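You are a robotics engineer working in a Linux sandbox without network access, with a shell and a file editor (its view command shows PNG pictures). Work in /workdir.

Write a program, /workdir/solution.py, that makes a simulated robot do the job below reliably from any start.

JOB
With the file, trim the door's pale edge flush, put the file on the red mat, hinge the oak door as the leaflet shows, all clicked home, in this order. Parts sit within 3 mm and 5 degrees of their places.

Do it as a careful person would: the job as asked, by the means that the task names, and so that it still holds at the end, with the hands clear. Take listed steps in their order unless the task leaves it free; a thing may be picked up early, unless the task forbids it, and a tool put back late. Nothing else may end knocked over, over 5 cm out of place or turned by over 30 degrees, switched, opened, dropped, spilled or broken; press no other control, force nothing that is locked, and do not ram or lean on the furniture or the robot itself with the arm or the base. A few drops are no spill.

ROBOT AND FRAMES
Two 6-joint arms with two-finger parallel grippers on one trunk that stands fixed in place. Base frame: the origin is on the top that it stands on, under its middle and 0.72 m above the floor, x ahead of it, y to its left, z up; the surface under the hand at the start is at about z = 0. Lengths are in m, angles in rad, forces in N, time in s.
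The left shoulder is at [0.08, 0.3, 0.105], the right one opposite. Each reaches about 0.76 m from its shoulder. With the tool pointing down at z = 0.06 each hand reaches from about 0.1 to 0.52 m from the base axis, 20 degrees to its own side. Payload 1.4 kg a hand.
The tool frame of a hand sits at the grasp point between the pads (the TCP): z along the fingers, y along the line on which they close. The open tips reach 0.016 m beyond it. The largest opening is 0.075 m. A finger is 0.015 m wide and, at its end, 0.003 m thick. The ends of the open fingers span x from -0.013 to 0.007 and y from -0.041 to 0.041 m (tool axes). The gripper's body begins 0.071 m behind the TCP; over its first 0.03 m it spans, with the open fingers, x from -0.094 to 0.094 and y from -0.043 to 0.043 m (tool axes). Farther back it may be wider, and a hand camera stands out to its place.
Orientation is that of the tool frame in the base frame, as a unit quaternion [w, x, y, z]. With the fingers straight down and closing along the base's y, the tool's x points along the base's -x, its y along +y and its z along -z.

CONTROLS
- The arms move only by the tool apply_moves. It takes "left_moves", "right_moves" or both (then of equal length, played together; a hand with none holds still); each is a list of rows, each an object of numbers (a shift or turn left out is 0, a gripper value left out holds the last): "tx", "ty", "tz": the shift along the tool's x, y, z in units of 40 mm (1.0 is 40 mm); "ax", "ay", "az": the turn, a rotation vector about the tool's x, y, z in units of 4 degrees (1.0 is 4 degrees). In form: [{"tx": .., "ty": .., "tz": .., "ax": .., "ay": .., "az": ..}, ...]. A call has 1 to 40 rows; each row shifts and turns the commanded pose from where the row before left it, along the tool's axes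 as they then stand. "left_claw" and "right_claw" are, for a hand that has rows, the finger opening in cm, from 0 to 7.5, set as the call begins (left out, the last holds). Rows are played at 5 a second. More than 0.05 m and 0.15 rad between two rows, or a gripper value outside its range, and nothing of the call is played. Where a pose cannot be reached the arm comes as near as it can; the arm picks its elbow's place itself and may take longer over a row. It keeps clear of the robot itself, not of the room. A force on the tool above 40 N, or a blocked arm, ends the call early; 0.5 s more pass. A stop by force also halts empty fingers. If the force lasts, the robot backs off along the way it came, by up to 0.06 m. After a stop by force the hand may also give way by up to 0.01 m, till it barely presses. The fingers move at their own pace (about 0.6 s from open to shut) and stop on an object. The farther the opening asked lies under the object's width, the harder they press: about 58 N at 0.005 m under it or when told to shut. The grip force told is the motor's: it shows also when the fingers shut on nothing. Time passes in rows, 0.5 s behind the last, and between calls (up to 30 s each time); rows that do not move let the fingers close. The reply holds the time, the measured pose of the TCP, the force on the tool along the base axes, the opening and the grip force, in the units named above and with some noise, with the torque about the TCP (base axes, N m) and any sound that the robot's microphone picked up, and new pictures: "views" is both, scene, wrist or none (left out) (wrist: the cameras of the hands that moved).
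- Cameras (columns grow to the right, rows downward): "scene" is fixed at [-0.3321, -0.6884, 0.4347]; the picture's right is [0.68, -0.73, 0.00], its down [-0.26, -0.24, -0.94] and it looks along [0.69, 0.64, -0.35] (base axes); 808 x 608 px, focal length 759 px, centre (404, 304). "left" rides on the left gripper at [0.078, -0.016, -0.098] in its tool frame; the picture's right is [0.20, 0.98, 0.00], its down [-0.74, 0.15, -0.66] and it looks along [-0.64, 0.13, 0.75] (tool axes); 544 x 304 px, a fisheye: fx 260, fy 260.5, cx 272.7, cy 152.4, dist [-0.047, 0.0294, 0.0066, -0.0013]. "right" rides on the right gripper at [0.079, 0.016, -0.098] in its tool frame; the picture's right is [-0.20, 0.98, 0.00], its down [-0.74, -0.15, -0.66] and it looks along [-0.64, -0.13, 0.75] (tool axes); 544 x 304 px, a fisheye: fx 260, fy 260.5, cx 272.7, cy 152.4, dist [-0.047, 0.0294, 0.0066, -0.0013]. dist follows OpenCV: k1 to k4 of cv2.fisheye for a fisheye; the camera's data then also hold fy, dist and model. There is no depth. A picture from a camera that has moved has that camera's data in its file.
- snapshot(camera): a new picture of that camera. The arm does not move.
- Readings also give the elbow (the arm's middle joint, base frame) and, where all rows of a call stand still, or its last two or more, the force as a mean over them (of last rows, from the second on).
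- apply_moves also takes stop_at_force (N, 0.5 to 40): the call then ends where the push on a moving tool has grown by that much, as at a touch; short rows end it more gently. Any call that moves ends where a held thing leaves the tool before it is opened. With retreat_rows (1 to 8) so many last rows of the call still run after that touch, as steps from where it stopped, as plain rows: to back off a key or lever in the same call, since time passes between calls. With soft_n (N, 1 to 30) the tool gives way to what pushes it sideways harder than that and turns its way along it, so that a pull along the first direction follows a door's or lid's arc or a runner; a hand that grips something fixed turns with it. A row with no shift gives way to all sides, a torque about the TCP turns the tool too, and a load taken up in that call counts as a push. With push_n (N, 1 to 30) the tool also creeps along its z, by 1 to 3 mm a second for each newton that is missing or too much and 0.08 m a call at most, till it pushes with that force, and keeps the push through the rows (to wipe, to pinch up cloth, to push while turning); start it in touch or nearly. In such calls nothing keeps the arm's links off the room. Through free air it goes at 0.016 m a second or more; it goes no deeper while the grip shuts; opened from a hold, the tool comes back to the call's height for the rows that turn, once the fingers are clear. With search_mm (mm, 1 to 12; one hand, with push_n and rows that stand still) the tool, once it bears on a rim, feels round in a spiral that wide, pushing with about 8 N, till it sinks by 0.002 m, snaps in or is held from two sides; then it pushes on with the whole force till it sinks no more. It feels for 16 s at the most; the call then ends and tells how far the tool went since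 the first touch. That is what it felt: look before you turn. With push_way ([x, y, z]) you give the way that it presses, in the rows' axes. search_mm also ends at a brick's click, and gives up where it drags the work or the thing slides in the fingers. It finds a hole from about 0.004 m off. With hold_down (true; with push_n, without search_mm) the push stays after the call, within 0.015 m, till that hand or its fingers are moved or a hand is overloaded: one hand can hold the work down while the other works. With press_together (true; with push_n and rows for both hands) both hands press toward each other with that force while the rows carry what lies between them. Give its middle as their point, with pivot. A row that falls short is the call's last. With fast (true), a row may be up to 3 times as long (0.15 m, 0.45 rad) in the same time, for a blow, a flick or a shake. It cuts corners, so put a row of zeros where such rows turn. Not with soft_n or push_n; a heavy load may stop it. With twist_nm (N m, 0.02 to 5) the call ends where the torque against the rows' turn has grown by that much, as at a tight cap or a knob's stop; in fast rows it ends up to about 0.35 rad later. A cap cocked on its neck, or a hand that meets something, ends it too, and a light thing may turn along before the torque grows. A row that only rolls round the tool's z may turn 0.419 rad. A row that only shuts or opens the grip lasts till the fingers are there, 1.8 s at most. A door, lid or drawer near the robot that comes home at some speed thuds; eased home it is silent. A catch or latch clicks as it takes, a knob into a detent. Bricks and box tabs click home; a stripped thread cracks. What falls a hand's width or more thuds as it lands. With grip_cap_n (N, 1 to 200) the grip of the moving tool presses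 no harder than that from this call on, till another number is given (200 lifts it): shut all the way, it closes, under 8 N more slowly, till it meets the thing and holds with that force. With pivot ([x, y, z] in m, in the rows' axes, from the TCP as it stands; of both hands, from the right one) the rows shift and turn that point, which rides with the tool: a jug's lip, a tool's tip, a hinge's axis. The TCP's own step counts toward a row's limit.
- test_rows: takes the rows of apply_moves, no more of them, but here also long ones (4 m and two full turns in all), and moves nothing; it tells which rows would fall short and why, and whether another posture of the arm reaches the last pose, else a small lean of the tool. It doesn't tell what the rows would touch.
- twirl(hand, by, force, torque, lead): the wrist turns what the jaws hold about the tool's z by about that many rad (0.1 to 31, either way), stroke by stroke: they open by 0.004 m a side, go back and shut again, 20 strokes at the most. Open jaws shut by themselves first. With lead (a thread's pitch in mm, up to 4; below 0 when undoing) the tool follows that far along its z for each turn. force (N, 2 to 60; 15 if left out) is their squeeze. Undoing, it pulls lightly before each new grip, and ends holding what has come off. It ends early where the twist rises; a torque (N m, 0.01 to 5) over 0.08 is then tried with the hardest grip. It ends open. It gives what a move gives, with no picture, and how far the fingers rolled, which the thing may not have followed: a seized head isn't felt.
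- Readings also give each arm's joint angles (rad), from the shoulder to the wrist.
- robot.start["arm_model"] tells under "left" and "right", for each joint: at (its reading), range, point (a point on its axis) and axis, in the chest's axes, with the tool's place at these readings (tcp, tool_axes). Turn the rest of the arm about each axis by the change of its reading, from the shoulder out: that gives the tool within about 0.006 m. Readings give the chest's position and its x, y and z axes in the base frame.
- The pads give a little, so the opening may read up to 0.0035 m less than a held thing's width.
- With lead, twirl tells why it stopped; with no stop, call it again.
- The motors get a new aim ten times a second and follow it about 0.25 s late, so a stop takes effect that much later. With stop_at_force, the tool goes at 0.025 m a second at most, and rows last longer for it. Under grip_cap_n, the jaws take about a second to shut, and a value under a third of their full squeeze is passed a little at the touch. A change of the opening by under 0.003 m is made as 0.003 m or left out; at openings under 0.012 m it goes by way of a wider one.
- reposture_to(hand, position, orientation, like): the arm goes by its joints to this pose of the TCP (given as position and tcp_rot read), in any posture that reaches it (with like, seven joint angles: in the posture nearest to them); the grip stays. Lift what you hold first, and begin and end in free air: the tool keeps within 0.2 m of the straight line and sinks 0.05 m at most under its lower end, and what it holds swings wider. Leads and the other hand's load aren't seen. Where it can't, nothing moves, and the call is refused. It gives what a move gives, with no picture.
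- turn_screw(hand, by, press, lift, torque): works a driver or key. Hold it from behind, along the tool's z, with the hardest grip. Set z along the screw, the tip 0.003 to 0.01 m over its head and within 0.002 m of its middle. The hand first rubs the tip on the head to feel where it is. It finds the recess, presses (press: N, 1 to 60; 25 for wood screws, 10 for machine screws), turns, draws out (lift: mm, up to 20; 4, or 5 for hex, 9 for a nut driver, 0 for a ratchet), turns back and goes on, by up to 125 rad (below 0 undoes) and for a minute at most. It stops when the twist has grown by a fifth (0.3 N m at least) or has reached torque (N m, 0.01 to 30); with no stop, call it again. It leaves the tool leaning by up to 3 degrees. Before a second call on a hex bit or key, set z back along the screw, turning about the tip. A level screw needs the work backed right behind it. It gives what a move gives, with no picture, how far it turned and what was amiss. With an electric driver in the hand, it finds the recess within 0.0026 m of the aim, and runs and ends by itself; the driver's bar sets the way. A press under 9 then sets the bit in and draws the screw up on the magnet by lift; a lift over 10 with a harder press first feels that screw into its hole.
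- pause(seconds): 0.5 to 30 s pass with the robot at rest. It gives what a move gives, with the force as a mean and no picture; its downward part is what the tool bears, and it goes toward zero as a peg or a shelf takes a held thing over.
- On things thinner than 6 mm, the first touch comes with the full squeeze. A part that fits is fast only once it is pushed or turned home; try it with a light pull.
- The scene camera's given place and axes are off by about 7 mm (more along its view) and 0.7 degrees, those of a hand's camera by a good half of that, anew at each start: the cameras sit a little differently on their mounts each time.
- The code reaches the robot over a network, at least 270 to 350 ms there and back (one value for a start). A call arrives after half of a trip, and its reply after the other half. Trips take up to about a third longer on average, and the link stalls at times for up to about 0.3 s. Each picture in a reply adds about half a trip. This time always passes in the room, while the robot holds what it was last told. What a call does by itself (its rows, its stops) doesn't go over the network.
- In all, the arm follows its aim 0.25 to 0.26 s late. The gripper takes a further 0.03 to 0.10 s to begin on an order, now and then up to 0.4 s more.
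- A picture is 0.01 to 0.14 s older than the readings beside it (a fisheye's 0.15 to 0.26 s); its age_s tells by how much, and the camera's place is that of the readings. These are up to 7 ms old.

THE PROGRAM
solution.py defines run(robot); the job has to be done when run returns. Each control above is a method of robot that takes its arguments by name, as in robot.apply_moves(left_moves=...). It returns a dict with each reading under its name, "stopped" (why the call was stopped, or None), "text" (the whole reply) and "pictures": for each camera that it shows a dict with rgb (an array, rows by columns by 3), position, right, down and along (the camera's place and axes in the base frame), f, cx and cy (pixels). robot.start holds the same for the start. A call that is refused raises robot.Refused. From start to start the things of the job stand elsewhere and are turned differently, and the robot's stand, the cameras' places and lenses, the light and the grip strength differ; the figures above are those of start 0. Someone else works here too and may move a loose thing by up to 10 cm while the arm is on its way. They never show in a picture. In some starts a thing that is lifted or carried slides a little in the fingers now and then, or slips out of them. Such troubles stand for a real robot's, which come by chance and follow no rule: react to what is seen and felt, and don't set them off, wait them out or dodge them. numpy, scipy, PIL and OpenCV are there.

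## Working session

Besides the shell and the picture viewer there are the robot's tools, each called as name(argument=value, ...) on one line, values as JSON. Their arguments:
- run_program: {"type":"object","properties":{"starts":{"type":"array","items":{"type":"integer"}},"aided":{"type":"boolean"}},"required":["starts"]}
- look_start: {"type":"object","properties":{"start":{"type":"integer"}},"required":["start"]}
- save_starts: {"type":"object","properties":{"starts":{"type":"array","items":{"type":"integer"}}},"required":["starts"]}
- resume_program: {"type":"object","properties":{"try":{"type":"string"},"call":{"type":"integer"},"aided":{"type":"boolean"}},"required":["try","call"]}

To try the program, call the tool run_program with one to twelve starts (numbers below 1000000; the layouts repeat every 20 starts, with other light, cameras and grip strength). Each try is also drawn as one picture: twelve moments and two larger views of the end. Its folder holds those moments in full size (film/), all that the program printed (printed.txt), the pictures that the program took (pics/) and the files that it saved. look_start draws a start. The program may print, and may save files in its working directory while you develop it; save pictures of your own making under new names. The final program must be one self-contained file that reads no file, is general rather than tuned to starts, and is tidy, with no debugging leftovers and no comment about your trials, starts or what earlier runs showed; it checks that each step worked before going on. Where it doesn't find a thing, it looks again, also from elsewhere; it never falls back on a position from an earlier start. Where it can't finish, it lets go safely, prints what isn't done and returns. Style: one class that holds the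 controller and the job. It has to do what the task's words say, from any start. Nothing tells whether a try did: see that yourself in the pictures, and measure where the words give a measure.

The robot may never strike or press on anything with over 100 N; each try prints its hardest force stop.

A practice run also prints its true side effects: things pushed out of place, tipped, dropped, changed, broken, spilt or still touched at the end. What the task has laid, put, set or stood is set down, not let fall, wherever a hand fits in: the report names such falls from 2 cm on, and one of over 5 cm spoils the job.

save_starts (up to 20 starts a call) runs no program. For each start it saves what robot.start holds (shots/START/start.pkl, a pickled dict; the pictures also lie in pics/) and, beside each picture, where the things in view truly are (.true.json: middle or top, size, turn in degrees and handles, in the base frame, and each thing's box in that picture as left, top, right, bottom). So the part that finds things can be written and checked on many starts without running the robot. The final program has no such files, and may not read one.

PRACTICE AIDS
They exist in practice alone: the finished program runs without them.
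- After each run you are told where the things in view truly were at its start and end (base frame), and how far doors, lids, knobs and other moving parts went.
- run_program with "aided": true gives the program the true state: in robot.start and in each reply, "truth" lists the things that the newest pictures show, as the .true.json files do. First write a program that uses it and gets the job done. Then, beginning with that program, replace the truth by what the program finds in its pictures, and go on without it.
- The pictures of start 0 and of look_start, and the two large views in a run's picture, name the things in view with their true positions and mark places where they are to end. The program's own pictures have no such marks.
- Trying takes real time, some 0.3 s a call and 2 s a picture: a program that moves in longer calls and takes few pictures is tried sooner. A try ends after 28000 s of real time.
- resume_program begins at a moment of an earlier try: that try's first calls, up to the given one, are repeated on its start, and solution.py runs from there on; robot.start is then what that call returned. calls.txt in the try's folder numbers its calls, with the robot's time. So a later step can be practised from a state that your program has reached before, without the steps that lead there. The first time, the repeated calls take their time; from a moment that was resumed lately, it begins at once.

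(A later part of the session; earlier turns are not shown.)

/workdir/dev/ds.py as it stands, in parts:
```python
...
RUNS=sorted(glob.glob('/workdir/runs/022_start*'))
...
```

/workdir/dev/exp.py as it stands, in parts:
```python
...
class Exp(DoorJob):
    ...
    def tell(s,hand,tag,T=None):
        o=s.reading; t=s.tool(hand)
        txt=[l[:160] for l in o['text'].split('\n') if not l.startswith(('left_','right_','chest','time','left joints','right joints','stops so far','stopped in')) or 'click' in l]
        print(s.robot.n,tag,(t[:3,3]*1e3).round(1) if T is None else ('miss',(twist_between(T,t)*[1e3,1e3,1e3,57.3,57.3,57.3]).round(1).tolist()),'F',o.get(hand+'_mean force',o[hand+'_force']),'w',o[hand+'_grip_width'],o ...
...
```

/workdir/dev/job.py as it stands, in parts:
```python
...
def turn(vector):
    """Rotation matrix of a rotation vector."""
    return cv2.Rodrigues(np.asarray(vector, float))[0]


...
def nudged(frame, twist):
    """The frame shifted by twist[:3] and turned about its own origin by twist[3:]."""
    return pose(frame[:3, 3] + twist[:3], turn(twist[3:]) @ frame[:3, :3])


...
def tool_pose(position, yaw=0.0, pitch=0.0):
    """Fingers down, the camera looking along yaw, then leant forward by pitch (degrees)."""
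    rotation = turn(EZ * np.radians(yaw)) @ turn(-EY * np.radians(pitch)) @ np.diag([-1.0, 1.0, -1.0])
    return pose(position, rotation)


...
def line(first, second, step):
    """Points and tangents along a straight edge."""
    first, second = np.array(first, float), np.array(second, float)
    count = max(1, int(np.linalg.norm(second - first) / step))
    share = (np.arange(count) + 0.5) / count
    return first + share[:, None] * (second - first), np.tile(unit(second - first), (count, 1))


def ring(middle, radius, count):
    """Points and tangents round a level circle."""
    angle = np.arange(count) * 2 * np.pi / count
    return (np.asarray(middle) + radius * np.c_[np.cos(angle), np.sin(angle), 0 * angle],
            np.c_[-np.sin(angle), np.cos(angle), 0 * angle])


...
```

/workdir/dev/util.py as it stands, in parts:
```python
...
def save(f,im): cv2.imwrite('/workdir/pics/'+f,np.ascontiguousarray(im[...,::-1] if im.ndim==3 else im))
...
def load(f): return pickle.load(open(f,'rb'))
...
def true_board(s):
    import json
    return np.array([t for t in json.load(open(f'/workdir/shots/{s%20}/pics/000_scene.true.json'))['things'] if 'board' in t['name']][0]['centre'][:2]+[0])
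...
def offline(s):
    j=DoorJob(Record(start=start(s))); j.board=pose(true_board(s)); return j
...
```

View /workdir/pics/a.png

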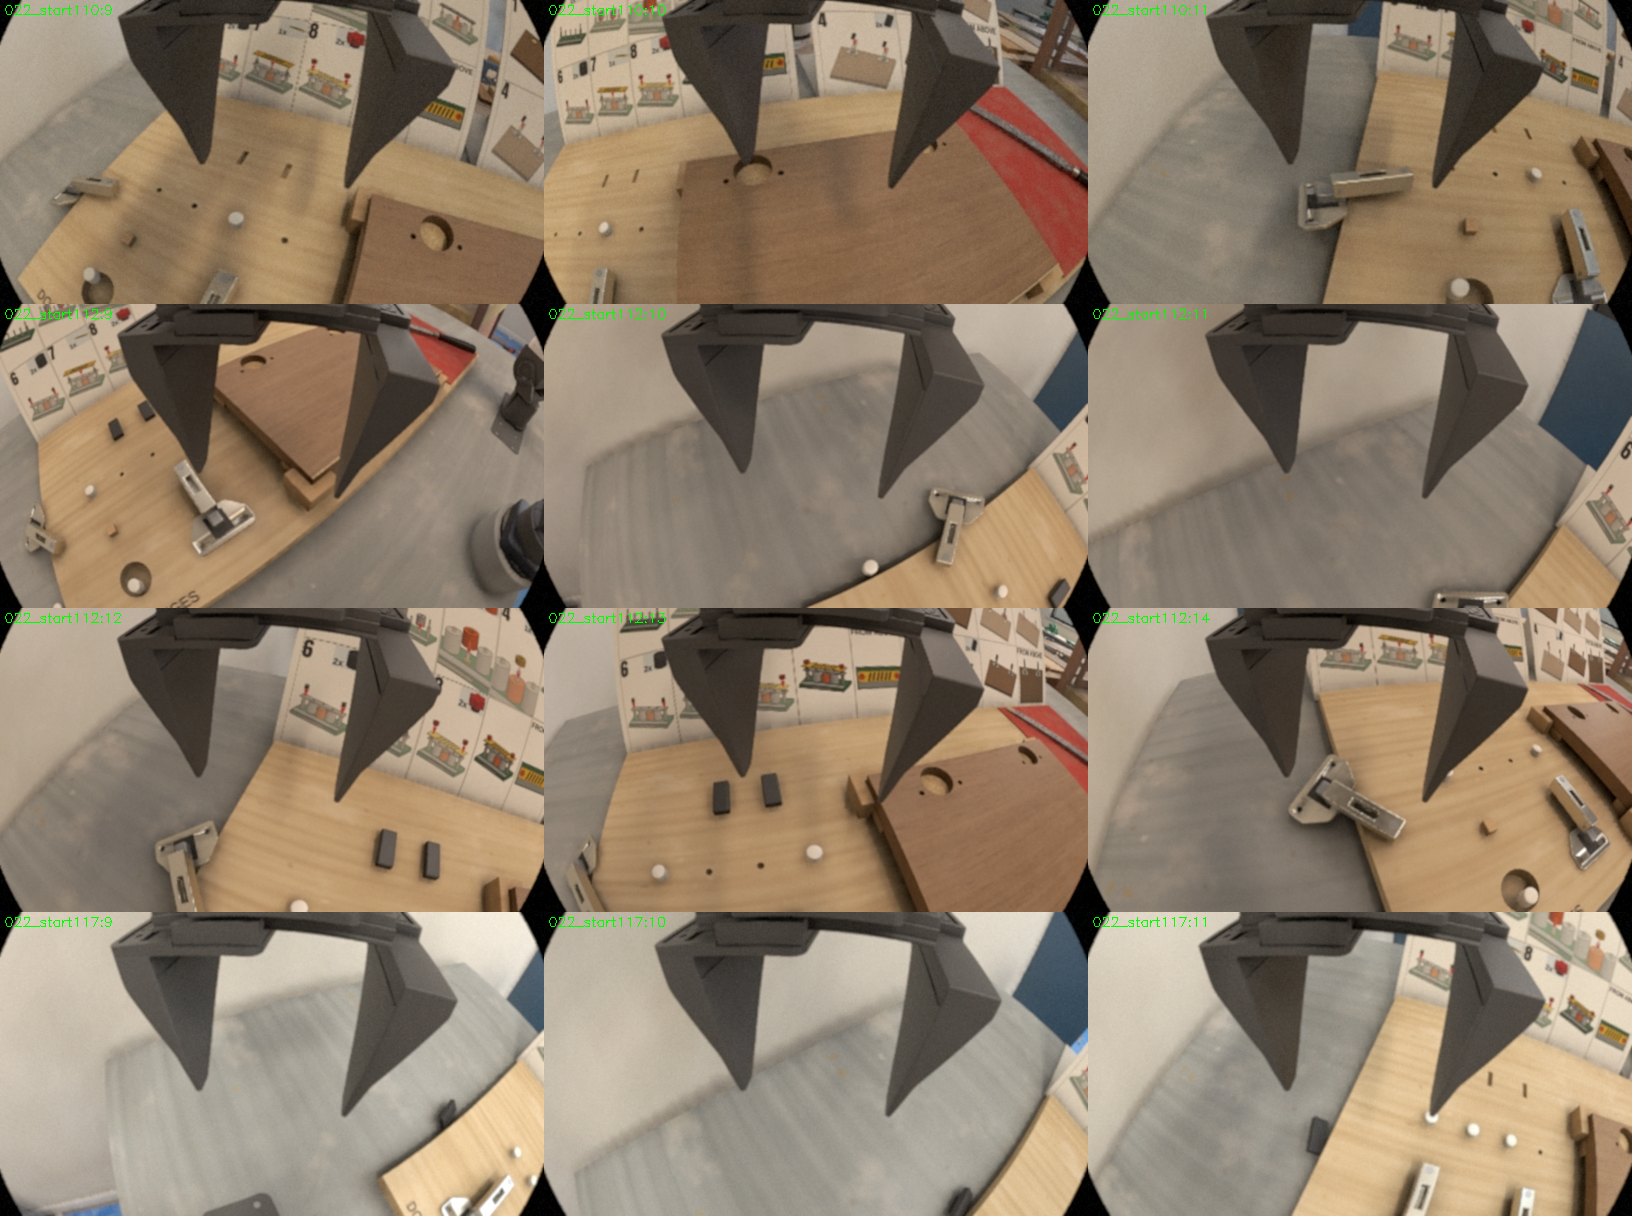

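```bash
mkdir -p /workdir/dev/src; cd /workdir/dev; cp job.py job_old.py
cat > build.sh <<'E'
#!/bin/sh
cd /workdir/dev; cat src/*.py > job.py
E
chmod +x build.sh
cat > src/10_geometry.py <<'E'

# ---------------------------------------------------------------------- geometry
# These take single vectors and poses (4 x 4 matrices) or whole arrays of them.


def turn(vector):
    """Rotation matrix of a rotation vector."""
    vector = np.asarray(vector, float)
    return Rotation.from_rotvec(vector.reshape(-1, 3)).as_matrix().reshape(vector.shape + (3,))


def turn_about(axis, degrees):
    return turn(np.radians(degrees)[..., None] * np.asarray(axis))


def turn_vector(matrix):
    return Rotation.from_matrix(matrix.reshape(-1, 3, 3)).as_rotvec().reshape(matrix.shape[:-1])


def length(vector):
    return np.linalg.norm(vector, axis=-1)


def unit(vector):
    return np.asarray(vector) / (length(vector)[..., None] + 1e-12)


def wrapped(angle):
    return (angle + np.pi) % (2 * np.pi) - np.pi


def pose(position=(0, 0, 0), rotation=np.eye(3)):
    matrix = np.zeros(np.broadcast_shapes(np.shape(position)[:-1], rotation.shape[:-2]) + (4, 4))
    matrix[..., :3, :3], matrix[..., :3, 3], matrix[..., 3, 3] = rotation, position, 1
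    return matrix


def inverse(frame):
    back = np.swapaxes(frame[..., :3, :3], -1, -2)
    return pose(-(back @ frame[..., :3, 3:])[..., 0], back)


def apply(frame, points):
    points = np.asarray(points)
    if points.ndim == 1:
        return frame[..., :3, :3] @ points + frame[..., :3, 3]
    return points @ np.swapaxes(frame[..., :3, :3], -1, -2) + frame[..., None, :3, 3]


def nudged(frame, twist):
    """The frame shifted by twist[:3] and turned about its own origin by twist[3:]."""
    return pose(frame[..., :3, 3] + twist[..., :3], turn(twist[..., 3:]) @ frame[..., :3, :3])


def shifted(frame, shift):
    return pose(frame[..., :3, 3] + shift, frame[..., :3, :3])


def twist_between(first, second):
    rotation = second[..., :3, :3] @ np.swapaxes(first[..., :3, :3], -1, -2)
    return np.concatenate([second[..., :3, 3] - first[..., :3, 3], turn_vector(rotation)], -1)


def squared_up(axes):
    left, _, right = np.linalg.svd(np.asarray(axes, float))
    return left @ right


def heading(frame):
    """The way of a frame's x axis, seen from above (degrees)."""
    return np.degrees(np.arctan2(frame[..., 1, 0], frame[..., 0, 0]))


def tool_pose(position, yaw=0.0, pitch=0.0):
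    """Fingers down, the camera looking along yaw, then leant forward by pitch (degrees)."""
    return pose(position, turn_about(EZ, yaw) @ turn_about(-EY, pitch) @ np.diag([-1.0, 1.0, -1.0]))


def combinations(*choices):
    """A flat array for each list of choices; together they run through all combinations."""
    return [grid.ravel() for grid in np.meshgrid(*choices, indexing="ij")]


def plane_grid(xs, ys, height):
    return np.stack(np.broadcast_arrays(xs[:, None], ys[None, :], height), -1)


def line(first, second, step):
    """Points and tangents along a straight edge."""
    first, second = np.array(first, float), np.array(second, float)
    count = max(1, round(length(second - first) / step))
    share = (np.arange(count) + 0.5) / count
    return first + share[:, None] * (second - first), np.tile(unit(second - first), (count, 1))


def ring(middle, radius, count):
    """Points and tangents round a level circle."""
    angle = np.arange(count) * 2 * np.pi / count
    return (np.asarray(middle) + radius * np.c_[np.cos(angle), np.sin(angle), 0 * angle],
            np.c_[-np.sin(angle), np.cos(angle), 0 * angle])


def box_entry(eye, rays, low, high):
    """After how many ray lengths each ray from eye enters the box; infinite where it passes by."""
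    with np.errstate(all="ignore"):
        first, second = (np.array(low) - eye) / rays, (np.array(high) - eye) / rays
    enter, leave = np.minimum(first, second).max(-1), np.maximum(first, second).min(-1)
    return np.where((enter < leave) & (leave > 0), enter, np.inf)

E
cat > src/00_head.py <<'E'
"""Files the oak door's edge band flush, puts the file back and fits hinges, pins and covers.

All places are in the board's frame: its origin lies on the table under the board's middle,
x points away from the robot and y to its left. Lengths are in m.
"""
from types import SimpleNamespace as Record

import cv2
import numpy as np
from scipy.spatial.transform import Rotation

HANDS = ("left", "right")
EX, EY, EZ = np.eye(3)

# The job board and what is fixed on it.
BOARD_HALF, BOARD_TOP = (0.175, 0.43), 0.018
MAT_Y, MAT_HALF, MAT_TOP = -0.305, (0.17, 0.118), 0.0205
DOOR_X, DOOR_HALF, DOOR_TOP = -0.05, (0.1, 0.15), 0.05
CUP_X, CUP_Y, CUP_RADIUS = 0.0275, 0.085, 0.0176
HOLE_X, HOLE_Y, HOLE_RADIUS = 0.018, 0.024, 0.00255
HOLDERS = {"hinge": ((-0.12, 0.235), (-0.12, 0.335)),
           "pin": ((0, 0.21), (0, 0.255), (0, 0.3), (0, 0.345)),
           "cover": ((0.075, 0.235), (0.075, 0.285))}
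BOARD_BOX = ((-0.175, -0.43, 0), (0.175, 0.43, BOARD_TOP))
DOOR_BOX = ((-0.15, -0.15, 0.032), (0.05, 0.15, DOOR_TOP))

# Maps of heights cover this part of the table, a cell for each millimetre.
MAP_CORNER, MAP_SIZE = np.array([-0.55, -0.75]), (1000, 1600)

# On a hinge, from its cup's middle at the flange's underside: the flange's top and the cover's slot.
FLANGE_TOP, SLOT_X, ARM_TOP = 0.003, 0.0392, 0.022

# The gripper in the tool frame: sections (z, x from, x to, thickness) of a finger, and the
# corner of the fingertips that the hand's camera sees.
FINGER = ((0.016, -0.003, 0.006, 0.003), (-0.005, -0.02, 0.006, 0.008), (-0.043, -0.054, 0.006, 0.027),
          (-0.072, -0.085, 0.006, 0.016))
TIP = np.array([0.006, 0.0, 0.016])

# The joints: the masses that they carry (kg), their stiffness (N m / rad), how far friction lets
# them trail their aim, and half the play of the first one's gear.
LINK_MASSES = np.array([1.47, 0.98, 0.47, 0.4, 0.6])
STIFFNESS = np.array([80.0, 80.0, 80.0, 10.0, 10.0, 10.0])
TRAIL = np.radians([0.18, 0.5, 0.5, 0.22, 0.27, 0.22])
PLAY = np.radians(0.12)

E
cat > src/20_pictures.py <<'E'

# ---------------------------------------------------------------------- pictures


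def make_view(picture, frame=None):
    if frame is None:
        frame = pose(picture["position"], squared_up(np.array([picture[k] for k in ("right", "down", "along")]).T))
    return Record(rgb=picture["rgb"], frame=frame, dist=picture.get("dist"),
                  focal=np.array([picture["f"], picture.get("fy", picture["f"])]),
                  centre=np.array([picture["cx"], picture["cy"]]))


def project(view, points, frame=None):
    frame = view.frame if frame is None else frame
    local = (np.asarray(points, float) - frame[:3, 3]) @ frame[:3, :3]
    if view.dist is None:
        return local[..., :2] / np.maximum(local[..., 2:], 1e-3) * view.focal + view.centre
    radius = np.hypot(local[..., 0], local[..., 1]) + 1e-12
    angle = np.minimum(np.arctan2(radius, local[..., 2]), 1.5)
    bent = angle * np.polyval(np.r_[view.dist[::-1], 1], angle * angle)
    return local[..., :2] * (bent / radius)[..., None] * view.focal + view.centre


def sample(image, pixels, border=0, mode=cv2.INTER_LINEAR):
    return cv2.remap(image, np.ascontiguousarray(pixels, np.float32), None, mode, borderValue=border)


def fill_hull(mask, view, points):
    outline = cv2.convexHull(np.round(project(view, points) * 16).astype(np.int32))
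    cv2.fillConvexPoly(mask, outline, 1, shift=4)


def redness(rgb):
    """1 on the red mat, 0 on wood and everything else."""
    rgb = rgb.astype(np.float32) + 4
    ratio = (rgb[..., 0] - 2 * rgb[..., 1] + rgb[..., 2]) / rgb.sum(-1)
    return np.clip((ratio - 0.12) / 0.14, 0, 1)


def find_tip(view, guess):
    """The pixel at the very end of a dark finger, if it stands out from what is behind it."""
    corner, zoom = np.round(guess).astype(int) - 24, 4
    patch = view.rgb[corner[1]:corner[1] + 48, corner[0]:corner[0] + 48].astype(np.float32)
    patch = cv2.resize(patch, None, fx=zoom, fy=zoom, interpolation=cv2.INTER_CUBIC)
    root = patch[-12:].reshape(-1, 3)
    finger = np.median(root[root[:, 0] <= np.percentile(root[:, 0], 20)], 0)
    behind = np.median(patch[:30].reshape(-1, 3), 0) - finger
    if length(behind) < 40:
        return None
    dark = ((patch - finger) @ behind / (behind @ behind) < 0.5).astype(np.uint8)
    _, labels, stats, _ = cv2.connectedComponentsWithStats(dark)
    if len(stats) < 2:
        return None
    rows, columns = np.nonzero(labels == 1 + stats[1:, cv2.CC_STAT_AREA].argmax())
    end = rows < rows.min() + 5
    if rows.min() < 8 or np.ptp(columns[end]) > 36:
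        return None
    return (np.array([columns[end].mean(), rows.min()]) + 0.5) / zoom - 0.5 + corner


def board_edges(eye):
    """The edges of door, board and mat that show from eye: points, tangents and how far to trust them."""
    near, far, side = DOOR_X - DOOR_HALF[0], DOOR_X + DOOR_HALF[0], DOOR_HALF[1]
    door = [line((far, -side, DOOR_TOP), (far, side, DOOR_TOP), 0.004)]
    for sign in (1, -1):
        door.append(line((near, sign * side, DOOR_TOP), (far, sign * side, DOOR_TOP), 0.004))
        door.append(ring((CUP_X, sign * CUP_Y, DOOR_TOP), CUP_RADIUS, 24))
        door += [ring((HOLE_X, sign * CUP_Y + y, DOOR_TOP), HOLE_RADIUS, 8) for y in (HOLE_Y, -HOLE_Y)]
    x, y = BOARD_HALF
    low = [line((x, -0.18, BOARD_TOP), (x, y, BOARD_TOP), 0.006)]
    for z in (BOARD_TOP, 0.0):
        if z or eye[1] > y + 0.03:
            low.append(line((-x, y, z), (x, y, z), 0.006))
        if z or eye[0] < -x - 0.03:
            low.append(line((-x, -0.18, z), (-x, y, z), 0.006))
    corners = [(a * MAT_HALF[0], MAT_Y + b * MAT_HALF[1], MAT_TOP) for a, b in ((1, 1), (1, -1), (-1, -1), (-1, 1))]
    low += [line(corners[i - 1], corners[i], 0.006) for i in range(4)]
    points, tangents = (np.vstack(part) for part in zip(*door, *low))
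    of_door = points[:, 2] == DOOR_TOP
    entry = box_entry(eye, points - eye, (near - 0.015, -side - 0.015, 0), (far + 0.015, side + 0.015, 0.056))
    shown = of_door | (entry > 0.985)
    return points[shown], tangents[shown], np.where(of_door, 4.0, 2.0)[shown]


def edge_profiles(view, frame, points, tangents, reach):
    """Colour change across each edge point, in half pixels out to reach; zero where the view is blocked."""
    pixels = project(view, points, frame)
    along = unit(project(view, points + tangents * 1e-4, frame) - pixels)
    normals = np.c_[-along[:, 1], along[:, 0]]
    steps = np.arange(-reach - 0.5, reach + 0.75, 0.5)
    spots = pixels[:, None] + steps[None, :, None] * normals[:, None]
    colours = sum(sample(view.smooth, spots + k * along[:, None]) for k in (-1, 0, 1)) / 3
    change = length(colours[:, 2:] - colours[:, :-2])
    change[sample(view.blocked, spots, 1, cv2.INTER_NEAREST)[:, 1:-1] > 0] = 0
    return normals, steps[1:-1], change


def strongest_edges(steps, change, spread):
    """Offset of the likeliest edge in each profile, and whether there is one."""
    rows = np.arange(len(change))
    best = (change * np.exp(-0.5 * (steps / spread) ** 2)).argmax(1)
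    for _ in range(2):
        best = np.clip(best, 1, len(steps) - 2)
        best += np.stack([change[rows, best + k] for k in (-1, 0, 1)], 1).argmax(1) - 1
    best = np.clip(best, 1, len(steps) - 2)
    before, peak, after = (change[rows, best + k] for k in (-1, 0, 1))
    offset = steps[best] + 0.25 * np.clip((before - after) / np.minimum(before - 2 * peak + after, -1e-9), -2, 2)
    return offset, (peak > 2.5) & (before > 0) & (after > 0) & (peak >= before) & (peak >= after)


def camera_slopes(view, frame, points, normals):
    """How far each edge point moves across its edge for a twist of the camera."""
    pixels = project(view, points, frame)
    shift = np.stack([((pixels - project(view, points + 1e-6 * axis, frame)) * normals).sum(1) / 1e-6
                      for axis in np.eye(3)], 1)
    return np.hstack([shift, np.cross(points - frame[:3, 3], shift)])


def fit_board(view, doubt, twist, reaches):
    """Moves the camera until the board's edges lie on those of the picture.

    Returns the camera's twist, its remaining doubt and the share of edge points that agree.
    """
    stiffness = np.linalg.inv(doubt)
    for reach in reaches:
        frame = nudged(view.frame, twist)
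        points, tangents, trust = board_edges(frame[:3, 3])
        normals, steps, change = edge_profiles(view, frame, points, tangents, reach + 1)
        offsets, found = strongest_edges(steps, change, reach)
        in_sight = change[:, len(steps) // 2] > 0
        slopes, begun = camera_slopes(view, frame, points, normals), twist
        for _ in range(5):
            miss = slopes @ (twist - begun) - offsets
            weights = (found & in_sight) * trust / (1 + (5 * miss / reach) ** 2) ** 2
            normal = slopes.T @ (slopes * weights[:, None]) + stiffness
            twist = twist - np.linalg.solve(normal, slopes.T @ (weights * miss) + stiffness @ twist)
    agree = (found & in_sight & (np.abs(miss) < 0.7)).sum() / max(in_sight.sum(), 20)
    return twist, np.linalg.inv(normal), agree


def rough_twists(view, doubt, random):
    """A few camera twists that lay the board's edges near strong edges of the picture."""
    points, tangents, _ = board_edges(view.frame[:3, 3])
    normals, steps, change = edge_profiles(view, view.frame, points, tangents, 60)
    slopes, root = camera_slopes(view, view.frame, points, normals), np.linalg.cholesky(doubt)
    strength = (change ** 2 / (change ** 2 + 8 ** 2)).astype(np.float32)
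    draws = random.normal(size=(3000, 6))
    for blur, scatter in ((10, 0.3), (6, 0.15), (4, 0.07), (2, 0.03)):
        blurred = cv2.GaussianBlur(strength, (6 * blur + 1, 1), blur)
        columns = np.clip((draws @ root.T @ slopes.T - steps[0]) * 2, 0, len(steps) - 1).astype(int)
        scores = blurred[np.arange(len(points)), columns].sum(1) - 0.3 * (draws ** 2).sum(1)
        best = draws[np.argsort(-scores)[:40]]
        draws = np.repeat(best, 40, 0) + scatter * random.normal(size=(1600, 6))
    return best[::10] @ root.T

E
cat > src/40_arms.py <<'E'

class DoorJob:
    """The controller of both arms and the job that they do."""

    def __init__(self, robot):
        self.robot = robot
        self.reading = robot.start
        self.random = np.random.default_rng(0)
        self.board = np.eye(4)
        self.arms = {hand: self.make_arm(hand) for hand in HANDS}
        for hand, arm in self.arms.items():
            arm.aim = self.read_joints(hand)

    # ------------------------------------------------------------------ the arms

    def make_arm(self, hand):
        """An arm's nominal chain with all joints at zero, and the errors that pictures will tell.

        They are: the shift of its base (3), joint offsets (6), joint sag (4), the camera's turn (3).
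        """
        start = self.robot.start
        model, used = start["arm_model"][hand], [0, 1, 3, 4, 5, 6]
        chest = pose(start["chest position"], squared_up(np.array(start["chest axes"]).T))
        spread = np.r_[0.02, 0.02, 0.002, [0.03, 0.02, 0.05, 0.03, 0.03, 0.02], [0.003, 0.01, 0.01, 0.02], [0.007] * 3]
        arm = Record(used=used, limits=np.array(model["range"])[used],
                     points=apply(chest, np.array(model["point"])[used]),
                     axes=unit(np.array(model["axis"])[used]) @ chest[:3, :3].T,
                     tool=chest @ pose(model["tcp"], squared_up(np.array(model["tool_axes"]).T)),
                     mount=inverse(self.read_pose(hand)) @ make_view(start["pictures"][hand]).frame,
                     errors=np.zeros(16), doubt=np.diag(spread ** 2), local=np.eye(4), play=0.0,
                     tips=[], sighted=False, held=None)
        arm.tool, arm.points, arm.axes = self.chain(arm, -np.array(model["at"])[used])
        return arm

    def read_pose(self, hand):
        w, x, y, z = self.reading[hand + "_tcp_rot"]
        return pose(self.reading[hand + "_position"], Rotation.from_quat([x, y, z, w]).as_matrix())

    def read_joints(self, hand):
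        """The joint angles, sharpened by the tool's pose, which is told more finely."""
        arm = self.arms[hand]
        joints = np.array(self.reading[hand + "_joint angles"])[arm.used]
        tool, points, axes = self.chain(arm, joints)
        slopes = np.vstack([np.cross(axes, tool[:3, 3] - points).T / 1e-4, axes.T / 1e-3, np.eye(6) / 1e-3])
        miss = twist_between(tool, self.read_pose(hand)) / np.repeat([1e-4, 1e-3], 3)
        return joints + np.linalg.lstsq(slopes, np.r_[miss, np.zeros(6)], rcond=None)[0]

    def opening(self, hand):
        return self.reading[hand + "_grip_width"]

    @staticmethod
    def chain(arm, joints):
        """The tool's pose and the joints' points and axes in the base frame."""
        rotations = turn(arm.axes * joints[..., None])
        frames = pose(arm.points - (rotations @ arm.points[..., None])[..., 0], rotations)
        for i in range(1, 6):
            frames[..., i, :, :] = frames[..., i - 1, :, :] @ frames[..., i, :, :]
        points, axes = ((frames[..., :3, :3] @ vectors[..., None])[..., 0] for vectors in (arm.points, arm.axes))
        return frames[..., 5, :, :] @ arm.tool, points + frames[..., :3, 3], axes

    @staticmethod
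    def unchain(arm, tool):
        """The joint angles for a tool pose in the base frame: elbow up, the wrist ahead of the base."""
        base, shoulder, elbow, hand = arm.points[:4]
        wrist = np.array([arm.points[5, 0], base[1], arm.points[5, 2]])
        motion = tool @ inverse(arm.tool)
        way = apply(motion, wrist) - base
        bearing = np.arctan2(way[..., 1], way[..., 0])
        rest = turn_about(EZ, -np.degrees(bearing)) @ motion[..., :3, :3]
        pitch = np.arctan2(-rest[..., 0, 1], -rest[..., 2, 1]) % (2 * np.pi)
        out = np.hypot(way[..., 0], way[..., 1]) + base[0] - shoulder[0] - length(wrist - hand) * np.sin(pitch)
        up = way[..., 2] + base[2] - shoulder[2] - length(wrist - hand) * np.cos(pitch)
        upper, fore = length(elbow - shoulder), length(hand - elbow)
        bend = np.arccos(np.clip((out ** 2 + up ** 2 - upper ** 2 - fore ** 2) / (2 * upper * fore), -1, 1))
        lean = np.arctan2(out, up) - np.arctan2(fore * np.sin(bend), upper + fore * np.cos(bend))
        bend = bend - np.arctan2(hand[0] - elbow[0], hand[2] - elbow[2])
        return np.stack([-bearing, lean, bend, pitch - lean - bend, np.arccos(np.clip(rest[..., 1, 1], -1, 1)),
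                         np.arctan2(-rest[..., 1, 0], rest[..., 1, 2])], -1)

    def loads(self, arm, joints):
        """Gravity's torque on each joint."""
        tool, points, axes = self.chain(arm, joints)
        ends = np.concatenate([points[..., 2:5, :], points[..., 4:, :]], -2)
        ends[..., 4, :] += 0.04 * tool[..., :3, 2]
        carried = np.triu(np.ones((6, 5)), -1) * LINK_MASSES
        levers = carried @ (points[..., 1:, :] + ends) / 2 - carried.sum(1)[:, None] * points
        return -9.81 * (axes[..., 0] * levers[..., 1] - axes[..., 1] * levers[..., 0])

    def true_chain(self, hand, joints):
        """Like chain, but with the arm's errors, in the board's frame."""
        arm = self.arms[hand]
        bent = joints + arm.errors[3:9] + np.r_[0, arm.errors[9:13], 0] * self.loads(arm, joints)
        tool, points, axes = self.chain(arm, bent + np.eye(6)[0] * arm.play)
        frame = self.base_frame(hand)
        return frame @ tool, apply(frame, points), axes @ frame[:3, :3].T

    def base_frame(self, hand):
        return shifted(inverse(self.board), self.arms[hand].errors[:3])

    def foot(self, hand):
        """Where the arm stands on the table."""
        return apply(self.base_frame(hand), self.arms[hand].points[0]) * (1, 1, 0)

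    def tool(self, hand):
        """Where the tool truly is: the arm's model, and what the last picture added to it."""
        return self.true_chain(hand, self.read_joints(hand))[0] @ self.arms[hand].local

    def mount(self, hand):
        arm = self.arms[hand]
        return pose(TIP, turn(arm.errors[13:])) @ pose(-TIP) @ arm.mount

    def solve(self, hand, target, rounds=3):
        """The joint readings that bring the tool to target; slack tells whether the arm can take them."""
        arm, back = self.arms[hand], inverse(self.base_frame(hand))
        wanted = self.unchain(arm, back @ target @ inverse(arm.local))
        joints = wanted - arm.errors[3:9]
        for _ in range(rounds):
            change = wanted - self.unchain(arm, back @ self.true_chain(hand, joints)[0])
            joints = joints + np.clip(change, -0.05, 0.05) * (wanted[..., 2:3] > 0.3)
        return joints

    def slack(self, hand, joints):
        """The angle left to the nearest joint limit, or to a stretched elbow."""
        limits = self.arms[hand].limits
        return np.minimum(np.minimum(joints - limits[:, 0], limits[:, 1] - joints).min(-1), joints[..., 2] - 0.4)

E
cat > src/45_moves.py <<'E'
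    # ------------------------------------------------------------------ moves

    def send(self, hand, aims, step, rest=0, claw=None, picture=False, **options):
        """Leads the arm's aim through these joint angles; tells whether all rows ran."""
        arm, rows = self.arms[hand], []
        here = self.chain(arm, arm.aim)[0]
        for aim in aims:
            there = self.chain(arm, aim)[0]
            twist = twist_between(here, there)
            count = int(np.ceil(max(length(twist[:3]) / step, length(twist[3:]) / 0.14, 1e-6)))
            for i in range(count):
                axes = nudged(here, twist * i / count)[:3, :3].T
                values = np.r_[axes @ twist[:3] / 0.04, np.degrees(axes @ twist[3:]) / 4] / count
                rows.append(dict(zip(("tx", "ty", "tz", "ax", "ay", "az"), values.tolist())))
            here, arm.aim = there, aim
        rows += [{}] * rest
        if claw is not None:
            options[hand + "_claw"] = float(np.clip(claw * 100, 0, 7.5))
        for first in range(0, len(rows), 40):
            views = "wrist" if picture and first + 40 >= len(rows) else "none"
            before = self.read_joints(hand)
            self.reading = self.robot.apply_moves(**{hand + "_moves": rows[first:first + 40]}, views=views, **options)
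            arm.play = np.clip(arm.play + before[0] - self.read_joints(hand)[0], -PLAY, PLAY)
            if self.reading["stopped"] or "out of reach" in self.reading["text"]:
                arm.aim = self.read_joints(hand)
                return False
        return True

    def follow(self, hand, path, step, **options):
        """Takes the arm through free air along these joint readings, leading each joint by its friction."""
        arm, here, aims = self.arms[hand], self.read_joints(hand), []
        side, play = np.clip((arm.aim - here) / TRAIL, -1, 1), arm.play
        for there in path:
            share = np.clip((there - here) / np.radians(0.1), -1, 1)
            side, play = side * (1 - abs(share)) + share, play * (1 - abs(share[0])) - share[0] * PLAY
            aims.append(there + side * TRAIL + np.eye(6)[0] * (arm.play - play))
            here = there
        done = self.send(hand, aims, step, **options)
        here = self.read_joints(hand)
        arm.aim = here + np.clip(arm.aim - here, -TRAIL, TRAIL)
        return done

    def move(self, hand, *targets, step=0.03, **options):
        """Straight moves from target to target."""
        path = self.solve(hand, np.array(targets))
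        return self.slack(hand, path).min() > 0 and self.follow(hand, path, step, **options)

    def swing(self, hand, *stations, **options):
        """A move by the joints, through the joint readings of stations."""
        path, here = [], self.read_joints(hand)
        for there in stations:
            count = int(np.ceil(max(np.abs(there - here).max() / 0.09, 1)))
            path += list(np.linspace(here, there, count + 1)[1:])
            here = there
        return self.follow(hand, path, 0.045, **options)

    def press(self, hand, spot, targets, forces, **options):
        """A row for each tool pose and force: the joints' give makes that force at the tool's spot."""
        joints = self.solve(hand, targets)
        if self.slack(hand, joints).min() < 0:
            return False
        _, points, axes = self.true_chain(hand, joints)
        torques = np.cross(axes, apply(targets, spot)[..., None, :] - points) @ np.asarray(forces)[..., None]
        return self.send(hand, np.atleast_2d(joints + torques[..., 0] / STIFFNESS), 0.03, **options)

    def settle(self, hand, target, within=0.0005, tries=5):
        """Works the tool to target against the joints' friction; tells by how much it misses."""
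        for attempt in range(tries + 1):
            miss = twist_between(self.tool(hand), target)
            off = max(length(miss[:3]), 0.04 * length(miss[3:]))
            if off < within or attempt == tries or not self.move(hand, target):
                return off

E
cat > src/50_sight.py <<'E'
    # ------------------------------------------------------------------ seeing where the hands are

    def find_board(self, views):
        """Lays the mat's outline over the red that the views show; tells whether it fits."""
        step, best = 0.004, (0, None)
        xs, ys = np.arange(0.0, 0.64, step), np.arange(-0.7, 0.25, step)
        size = np.round(np.array(MAT_HALF) * 2 / step).astype(int)
        outline = np.pad(np.ones(size, np.float32), 8, constant_values=-3)
        for yaw in np.radians(np.arange(-20, 21, 2)):
            grid = plane_grid(xs, ys, MAT_TOP) @ turn(EZ * yaw).T
            red = np.max([sample(redness(view.rgb), project(view, grid)) for view in views], 0)
            scores = cv2.GaussianBlur(cv2.matchTemplate(red, outline, cv2.TM_CCORR), (0, 0), 2)
            if scores.max() > best[0]:
                row, column = np.unravel_index(scores.argmax(), scores.shape) + (np.array(outline.shape) - 1) / 2
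                middle = np.array([xs[0] + row * step, ys[0] + column * step - MAT_Y, 0])
                best = (scores.max(), pose(turn(EZ * yaw) @ middle, turn(EZ * yaw)))
        if best[0] < 0.15 * size.prod():
            return False
        self.board = best[1]
        return True

    def gripper_mask(self, view, tool, opening):
        """Where the picture shows the gripper itself or lies outside the lens."""
        rows, columns = np.indices(view.rgb.shape[:2])
        mask = (np.hypot(columns - view.centre[0], rows - view.centre[1]) > 268).astype(np.uint8)
        mask[:2] = mask[-2:] = 1
        hulls = [[(x, y, -0.072) for x in (-0.09, 0.008) for y in np.linspace(-0.05, 0.05, 7)]]
        for sign in (1, -1):
            sections = [[(x, sign * (opening / 2 + y), z) for x in (back, front) for y in (0, thick)]
                        for z, back, front, thick in FINGER]
            hulls += [first + second for first, second in zip(sections, sections[1:])]
        for hull in hulls:
            fill_hull(mask, view, apply(tool, hull))
        return mask

    def calibrate_mount(self, hand, picture):
        """Places the camera on the hand by where it sees the open fingertips."""
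        arm = self.arms[hand]
        view = make_view(picture, arm.mount)
        tips = TIP + np.outer((1, -1), EY) * (self.opening(hand) / 2 + 0.0015)
        found = [find_tip(view, pixel) for pixel in project(view, tips)]
        if any(pixel is None for pixel in found):
            return
        frame = arm.mount
        for _ in range(4):
            miss = (project(view, tips, frame) - found).ravel()
            slopes = np.stack([(project(view, tips, shifted(frame, 1e-6 * axis)) - found).ravel() - miss
                               for axis in np.eye(3)], 1) / 1e-6
            frame = shifted(frame, -np.linalg.lstsq(slopes, miss, rcond=None)[0])
        if np.abs(miss).max() < 1.5 and length(frame[:3, 3] - arm.mount[:3, 3]) < 0.02:
            arm.tips.append(frame[:3, 3])
            arm.mount = pose(np.median(arm.tips, 0), frame[:3, :3])

    def look(self, hand):
        """A picture from the hand, with the camera placed by the board's edges; the arm learns from it."""
        picture = (self.reading.get("pictures") or {}).get(hand)
        if picture is None:
            picture = self.robot.snapshot(camera=hand)["pictures"][hand]
        self.reading = dict(self.reading, pictures=None)
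        arm, joints = self.arms[hand], self.read_joints(hand)
        if len(arm.tips) < 5 and self.opening(hand) > 0.07:
            self.calibrate_mount(hand, picture)
        tool, points, axes = self.true_chain(hand, joints)
        view = make_view(picture, tool @ self.mount(hand))
        view.hand, view.smooth = hand, cv2.GaussianBlur(view.rgb.astype(np.float32), (0, 0), 0.7)
        view.gripper = self.gripper_mask(view, tool, self.opening(hand))
        view.blocked = cv2.dilate(self.hidden(view, tool), np.ones((9, 9), np.uint8))

        eye = view.frame[:3, 3]
        by_joint = np.vstack([np.cross(axes, eye - points).T, axes.T])
        by_mount = np.vstack([np.cross(tool[:3, :3].T, eye - apply(tool, TIP)).T, tool[:3, :3]])
        slopes = np.hstack([np.eye(6)[:, :3], by_joint, (by_joint * self.loads(arm, joints))[:, 1:5], by_mount])
        doubt = slopes @ arm.doubt @ slopes.T + by_joint @ by_joint.T * 0.002 ** 2 + np.diag([4e-4] * 3 + [1e-3] * 3) ** 2
        if np.trace(doubt[:3, :3]) > 0.004 ** 2:
            fits = [fit_board(view, doubt, twist, (9, 6, 4, 3, 2.5)) for twist in rough_twists(view, doubt, self.random)]
            twist, left, view.agree = max(fits, key=lambda fit: fit[2])
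        else:
            twist, left, view.agree = fit_board(view, doubt, np.zeros(6), (7, 4, 3, 2.5))
        view.twist, view.doubt = twist, doubt
        if view.agree > (0.35 if arm.sighted else 0.6):
            gain = arm.doubt @ slopes.T @ np.linalg.inv(doubt)
            arm.errors = arm.errors + gain @ twist
            arm.doubt = arm.doubt - gain @ (doubt - left) @ gain.T
            arm.sighted, view.frame, view.doubt = True, nudged(view.frame, twist), left
        view.tool = view.frame @ inverse(self.mount(hand))
        arm.local = inverse(self.true_chain(hand, joints)[0]) @ view.tool
        return view

    def hidden(self, view, tool):
        return view.gripper.copy()

E
./build.sh
cat > t14.py <<'E'
from ds import *
import job_old, time
for s in (0,):
    j=offline(s); o=job_old.DoorJob(Record(start=start(s))); o.board=j.board
    r=np.random.default_rng(0)
    for h in HANDS:
        e=r.normal(size=16)*np.sqrt(np.diag(j.arms[h].doubt)); j.arms[h].errors=o.arms[h].errors=e
        q=r.uniform([-1,-.3,.5,-1,.5,-2],[1,1.2,2.5,1.5,2.6,2],(2000,6))
        T=j.true_chain(h,q)[0]; print(abs(T[5]-o.true_chain(h,q[5])[0]).max())
        for n in (0,1,2,3):
            t=time.time(); q2=j.solve(h,T,n); print(n,time.time()-t,np.percentile(abs(q2-q).max(1),[50,80,90,99])*1e3)
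        t=time.time(); j.solve(h,T[0]); print(time.time()-t)
for d in RUNS:
    ck=load(d+'/ck_cal.pkl'); b=ck['board']; print(d[-3:],(b[:3,3]-ck['origin']).round(3),heading(b))
E
python t14.py
```

```text
9.992007221626409e-16
0 0.0011224746704101562 [  33.74   39.86   44.67 3141.96]
1 0.010041236877441406 [   1.13    1.49    1.63 3142.63]
2 0.025699853897094727 [   0.04    0.06    0.07 3142.62]
3 0.038692474365234375 [   0.      0.      0.   3142.62]
0.0012524127960205078
9.992007221626409e-16
0 0.0014412403106689453 [3354.86 3644.99 3754.93 3964.74]
1 0.013038158416748047 [3373.69 3669.36 3785.75 4014.74]
2 0.02269577980041504 [3392.44 3700.67 3829.02 4064.74]
3 0.03715109825134277 [3410.56 3737.09 3873.22 4105.93]
0.0012862682342529297
100 [-0.01  0.    0.  ] 2.0
105 [0.02 0.   0.  ] 0.0
107 [0. 0. 0.] 0.0
110 [-0. -0.  0.] 2.0
112 [-0.03 -0.01  0.  ] 4.0
113 [-0.   -0.01  0.  ] 2.0
114 [-0.  0.  0.] 2.0
116 [ 0.   -0.01  0.  ] 0.0
117 [ 0.06 -0.    0.  ] -2.0
119 [ 0.01 -0.    0.  ] 0.0
```

```bash
cd /workdir/dev; python -c "
from util import *
np.set_printoptions(precision=4)
j=offline(0); a=j.arms['right']
print(np.degrees(a.limits).T,'\n',a.points,'\n',a.axes,'\n',a.tool)
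"; ls ../runs/022_start117/pics | head -5
cat > t15.py <<'E'
from ds import *
ims=[]
for s in (117,112,105):
    d=f'/workdir/runs/022_start{s}'; ck=load(d+'/ck_cal.pkl'); st=ck['robot'][1]
    a=st['pictures']['scene']['rgb'][200:608,250:808]; b=st['pictures']['right']['rgb'][::-1,::-1]; c=cv2.imread(sorted(glob.glob(d+'/pics/001*png'))[0])[::-1,::-1,::-1]
    for x in (a,b,c):
        x=cv2.resize(x,None,fx=.75,fy=.75); ims.append(outline(x.copy(),redness(x)>.5))
save('a.png',grid(ims,3))
E
python t15.py
```

```text
[[-148.0002  -88.        2.0002  -88.        2.0002 -118.0001]
 [ 173.      118.0001  175.0002   88.      178.0002  118.0001]] 
 [[ 0.0598 -0.2999  0.0641]
 [ 0.0798 -0.2998  0.105 ]
 [ 0.0798 -0.2999  0.369 ]
 [ 0.0198 -0.2998  0.614 ]
 [-0.0197 -0.2999  0.688 ]
 [ 0.0197 -0.2646  0.688 ]] 
 [[ 0.      0.      1.    ]
 [-0.      1.     -0.    ]
 [-0.      1.      0.    ]
 [-0.      1.     -0.    ]
 [ 1.      0.     -0.0001]
 [ 0.      1.      0.0001]] 
 [[ 1.      0.      0.      0.0638]
 [-0.      0.0001  1.     -0.1336]
 [ 0.     -1.      0.0001  0.688 ]
 [ 0.      0.      0.      1.    ]]
000_left.json
000_left.png
000_right.json
000_right.png
000_scene.json
```

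View /workdir/pics/a.png

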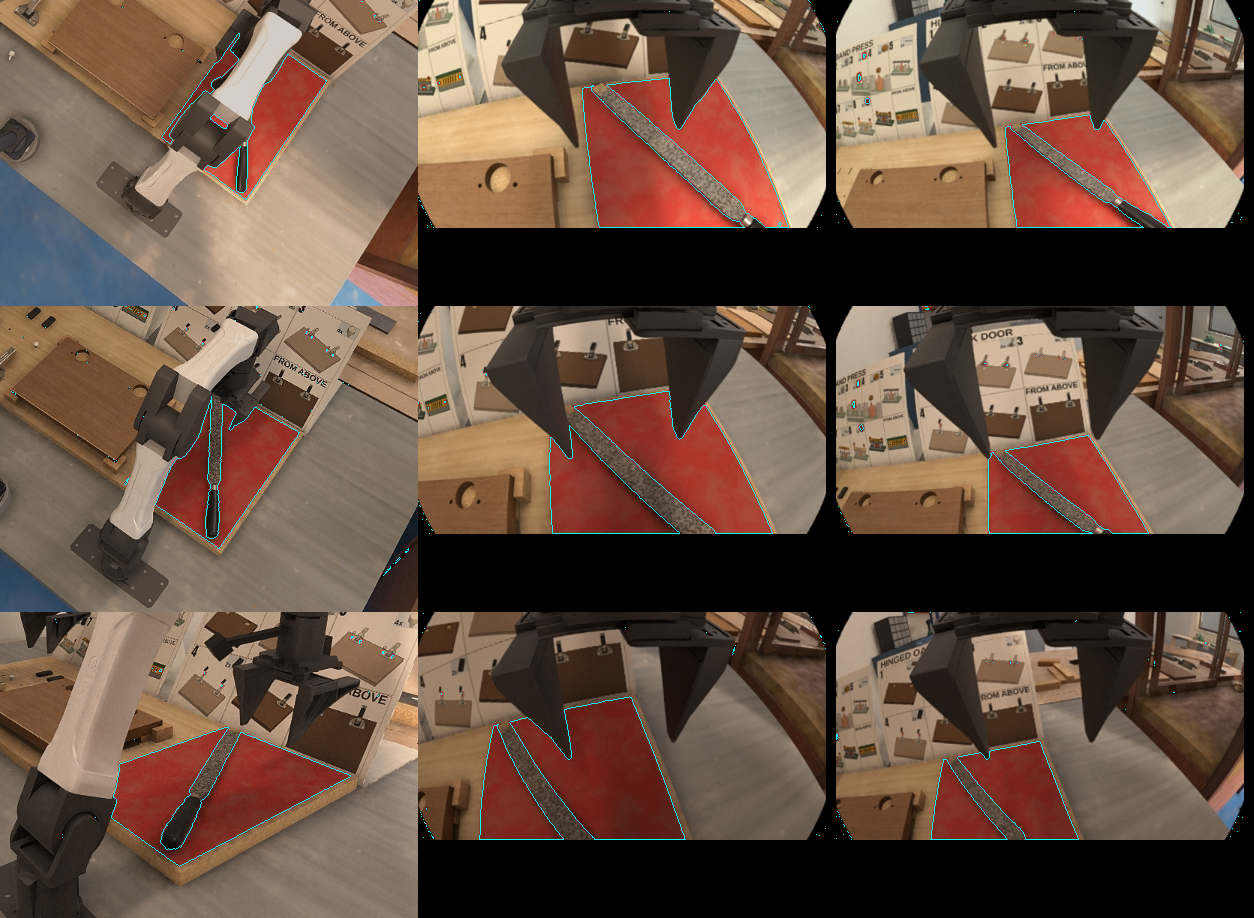

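```bash
cd /workdir/dev; python - <<'E'
import re
p='src/40_arms.py'; s=open(p).read()
s=s.replace("""        motion = tool @ inverse(arm.tool)
        way = apply(motion, wrist) - base
        bearing = np.arctan2(way[..., 1], way[..., 0])
        rest = turn_about(EZ, -np.degrees(bearing)) @ motion[..., :3, :3]
""","""        motion, mirror = tool @ inverse(arm.tool), np.diag([1, np.sign(base[1]), 1])
        way = (apply(motion, wrist) - base) @ mirror
        bearing = np.arctan2(way[..., 1], way[..., 0])
        rest = turn_about(EZ, -np.degrees(bearing)) @ mirror @ motion[..., :3, :3] @ mirror
""")
open(p,'w').write(s)
p='src/50_sight.py'; s=open(p).read()
s=s.replace("""    def find_board(self, views):
""","""    def find_board(self, views, weights):
""").replace("""red = np.max([sample(redness(view.rgb), project(view, grid)) for view in views], 0)""","""red = sum(weight * sample(redness(view.rgb), project(view, grid)) for view, weight in zip(views, weights))""")
open(p,'w').write(s)
E
./build.sh; python t14.py | head -12 | tail -6
cat > t16.py <<'E'
from ds import *
import os
S=[(s,start(int(s))) for s in os.listdir('/workdir/shots')]+[(d[-3:],load(d+'/ck_cal.pkl')['robot'][1]) for d in RUNS]
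for w in (0,.1):
  out=[]
  for s,st in S:
    j=DoorJob(Record(start=st)); V=[make_view(st['pictures'][c]) for c in ('scene','right')]
    ok=j.find_board(V,(1,w)); e=(j.board[:2,3]-true_board(int(s))[:2])*1e3
    out.append(f"{s}:{e[0]:.0f},{e[1]:.0f},{heading(j.board):.0f}" if ok else f'{s}:NO')
  print(w,' '.join(out))
E
python t16.py
```

```text
9.992007221626409e-16
0 0.0012211799621582031 [29.08 33.4  34.52 35.82]
1 0.011680841445922852 [0.62 0.84 0.92 1.13]
2 0.025578737258911133 [0.02 0.03 0.03 0.04]
3 0.037670135498046875 [0. 0. 0. 0.]
0.000965118408203125
0 3:-11,-3,0 8:49,-63,-12 5:-31,-3,2 17:3,19,0 35:-118,-49,16 9:17,5,0 2:7,21,0 11:56,-41,-8 25:-13,5,0 13:-63,-33,8 6:-84,-51,16 14:-17,-1,0 19:-17,-17,0 30:-9,-0,2 24:-91,-54,14 7:-7,9,0 0:10,8,2 44:-93,-62,16 20:-10,8,2 10:-6,8,2 18:78,33,-20 15:-13,3,0 12:89,55,-14 16:-111,-84,20 4:3,-9,0 40:-22,-17,2 1:5,13,0 100:-47,-18,8 105:19,9,0 107:12,-3,-2 110:-1,4,2 112:-61,-43,10 113:-12,-11,2 114:7,-1,0 116:-82,-40,14 117:-9,-1,0 119:49,-86,-6
0.1 3:-11,-3,0 8:49,-59,-12 5:-31,-3,2 17:3,19,0 35:-115,-44,16 9:17,1,0 2:7,21,0 11:-10,-21,2 25:-9,1,0 13:-37,-20,4 6:-84,-51,16 14:-17,3,0 19:-17,-17,0 30:-9,-0,2 24:-99,-56,16 7:-7,9,0 0:10,8,2 44:-82,-56,14 20:-10,8,2 10:-6,8,2 18:-17,5,0 15:-13,3,0 12:89,55,-14 16:-109,-79,20 4:-6,-8,2 40:-22,-13,2 1:5,13,0 100:-24,-7,4 105:19,9,0 107:12,-3,-2 110:-1,4,2 112:-38,-33,6 113:-12,-11,2 114:7,-1,0 116:-61,-27,10 117:-9,-1,0 119:11,-1,0
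```

```bash
cd /workdir/dev; cat > t16.py <<'E'
from ds import *
import os, json
S=[]
for d in sorted(glob.glob('/workdir/runs/0[012]*')):
    f=glob.glob(d+'/pics/001_right.png')
    if not f or int(d.split('/')[-1][:3])<7 or not os.path.exists(d+'/pics/000_scene.png'): continue
    V=[]
    for n in ('000_scene','000_right','001_right'):
        p=json.load(open(f'{d}/pics/{n}.json')); p['rgb']=cv2.imread(f'{d}/pics/{n}.png')[...,::-1]; V.append(make_view(p))
    s=int(d.split('start')[1].split('_')[0])
    if s not in [a for a,_ in S] and abs(V[2].frame[2,3]-.3)<.03: S.append((s,V))
j=offline(0)
for w in ((1,.5,.5),(1,1,1),(1,.3,.7),(0,0,1)):
  out=[]
  for s,V in S:
    ok=j.find_board(V,w); e=(j.board[:2,3]-true_board(int(s))[:2])*1e3
    out.append(f"{s}:{e[0]:.0f},{e[1]:.0f},{heading(j.board):.0f}" if ok else f'{s}:NO')
  print(w,' '.join(out))
E
python t16.py
```

```text
(1, 0.5, 0.5) 26:7,15,0 46:-18,4,4 66:-6,-8,2 100:-21,-2,4 105:19,1,0 107:1,1,0 110:-1,-0,2 112:-16,-15,2 113:-4,-10,2 114:2,4,2 116:3,-5,0 117:57,-4,-2 119:11,-1,0
(1, 1, 1) 26:7,15,0 46:-18,4,4 66:-14,-4,4 100:-10,4,2 105:19,-3,0 107:1,1,0 110:-1,-0,2 112:-26,-15,4 113:-4,-10,2 114:1,8,2 116:3,-5,0 117:53,-4,-2 119:11,-1,0
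(1, 0.3, 0.7) 26:7,15,0 46:-18,4,4 66:-6,-8,2 100:-10,4,2 105:19,1,0 107:1,1,0 110:-1,-0,2 112:-16,-15,2 113:-4,-10,2 114:2,4,2 116:3,-5,0 117:53,-4,-2 119:11,-1,0
(0, 0, 1) 26:18,17,2 46:14,8,2 66:26,9,2 100:15,8,4 105:17,-9,2 107:6,0,2 110:-1,-5,0 112:-8,-10,2 113:16,-14,2 114:21,17,2 116:56,-4,-2 117:39,-5,0 119:-27,3,4
```

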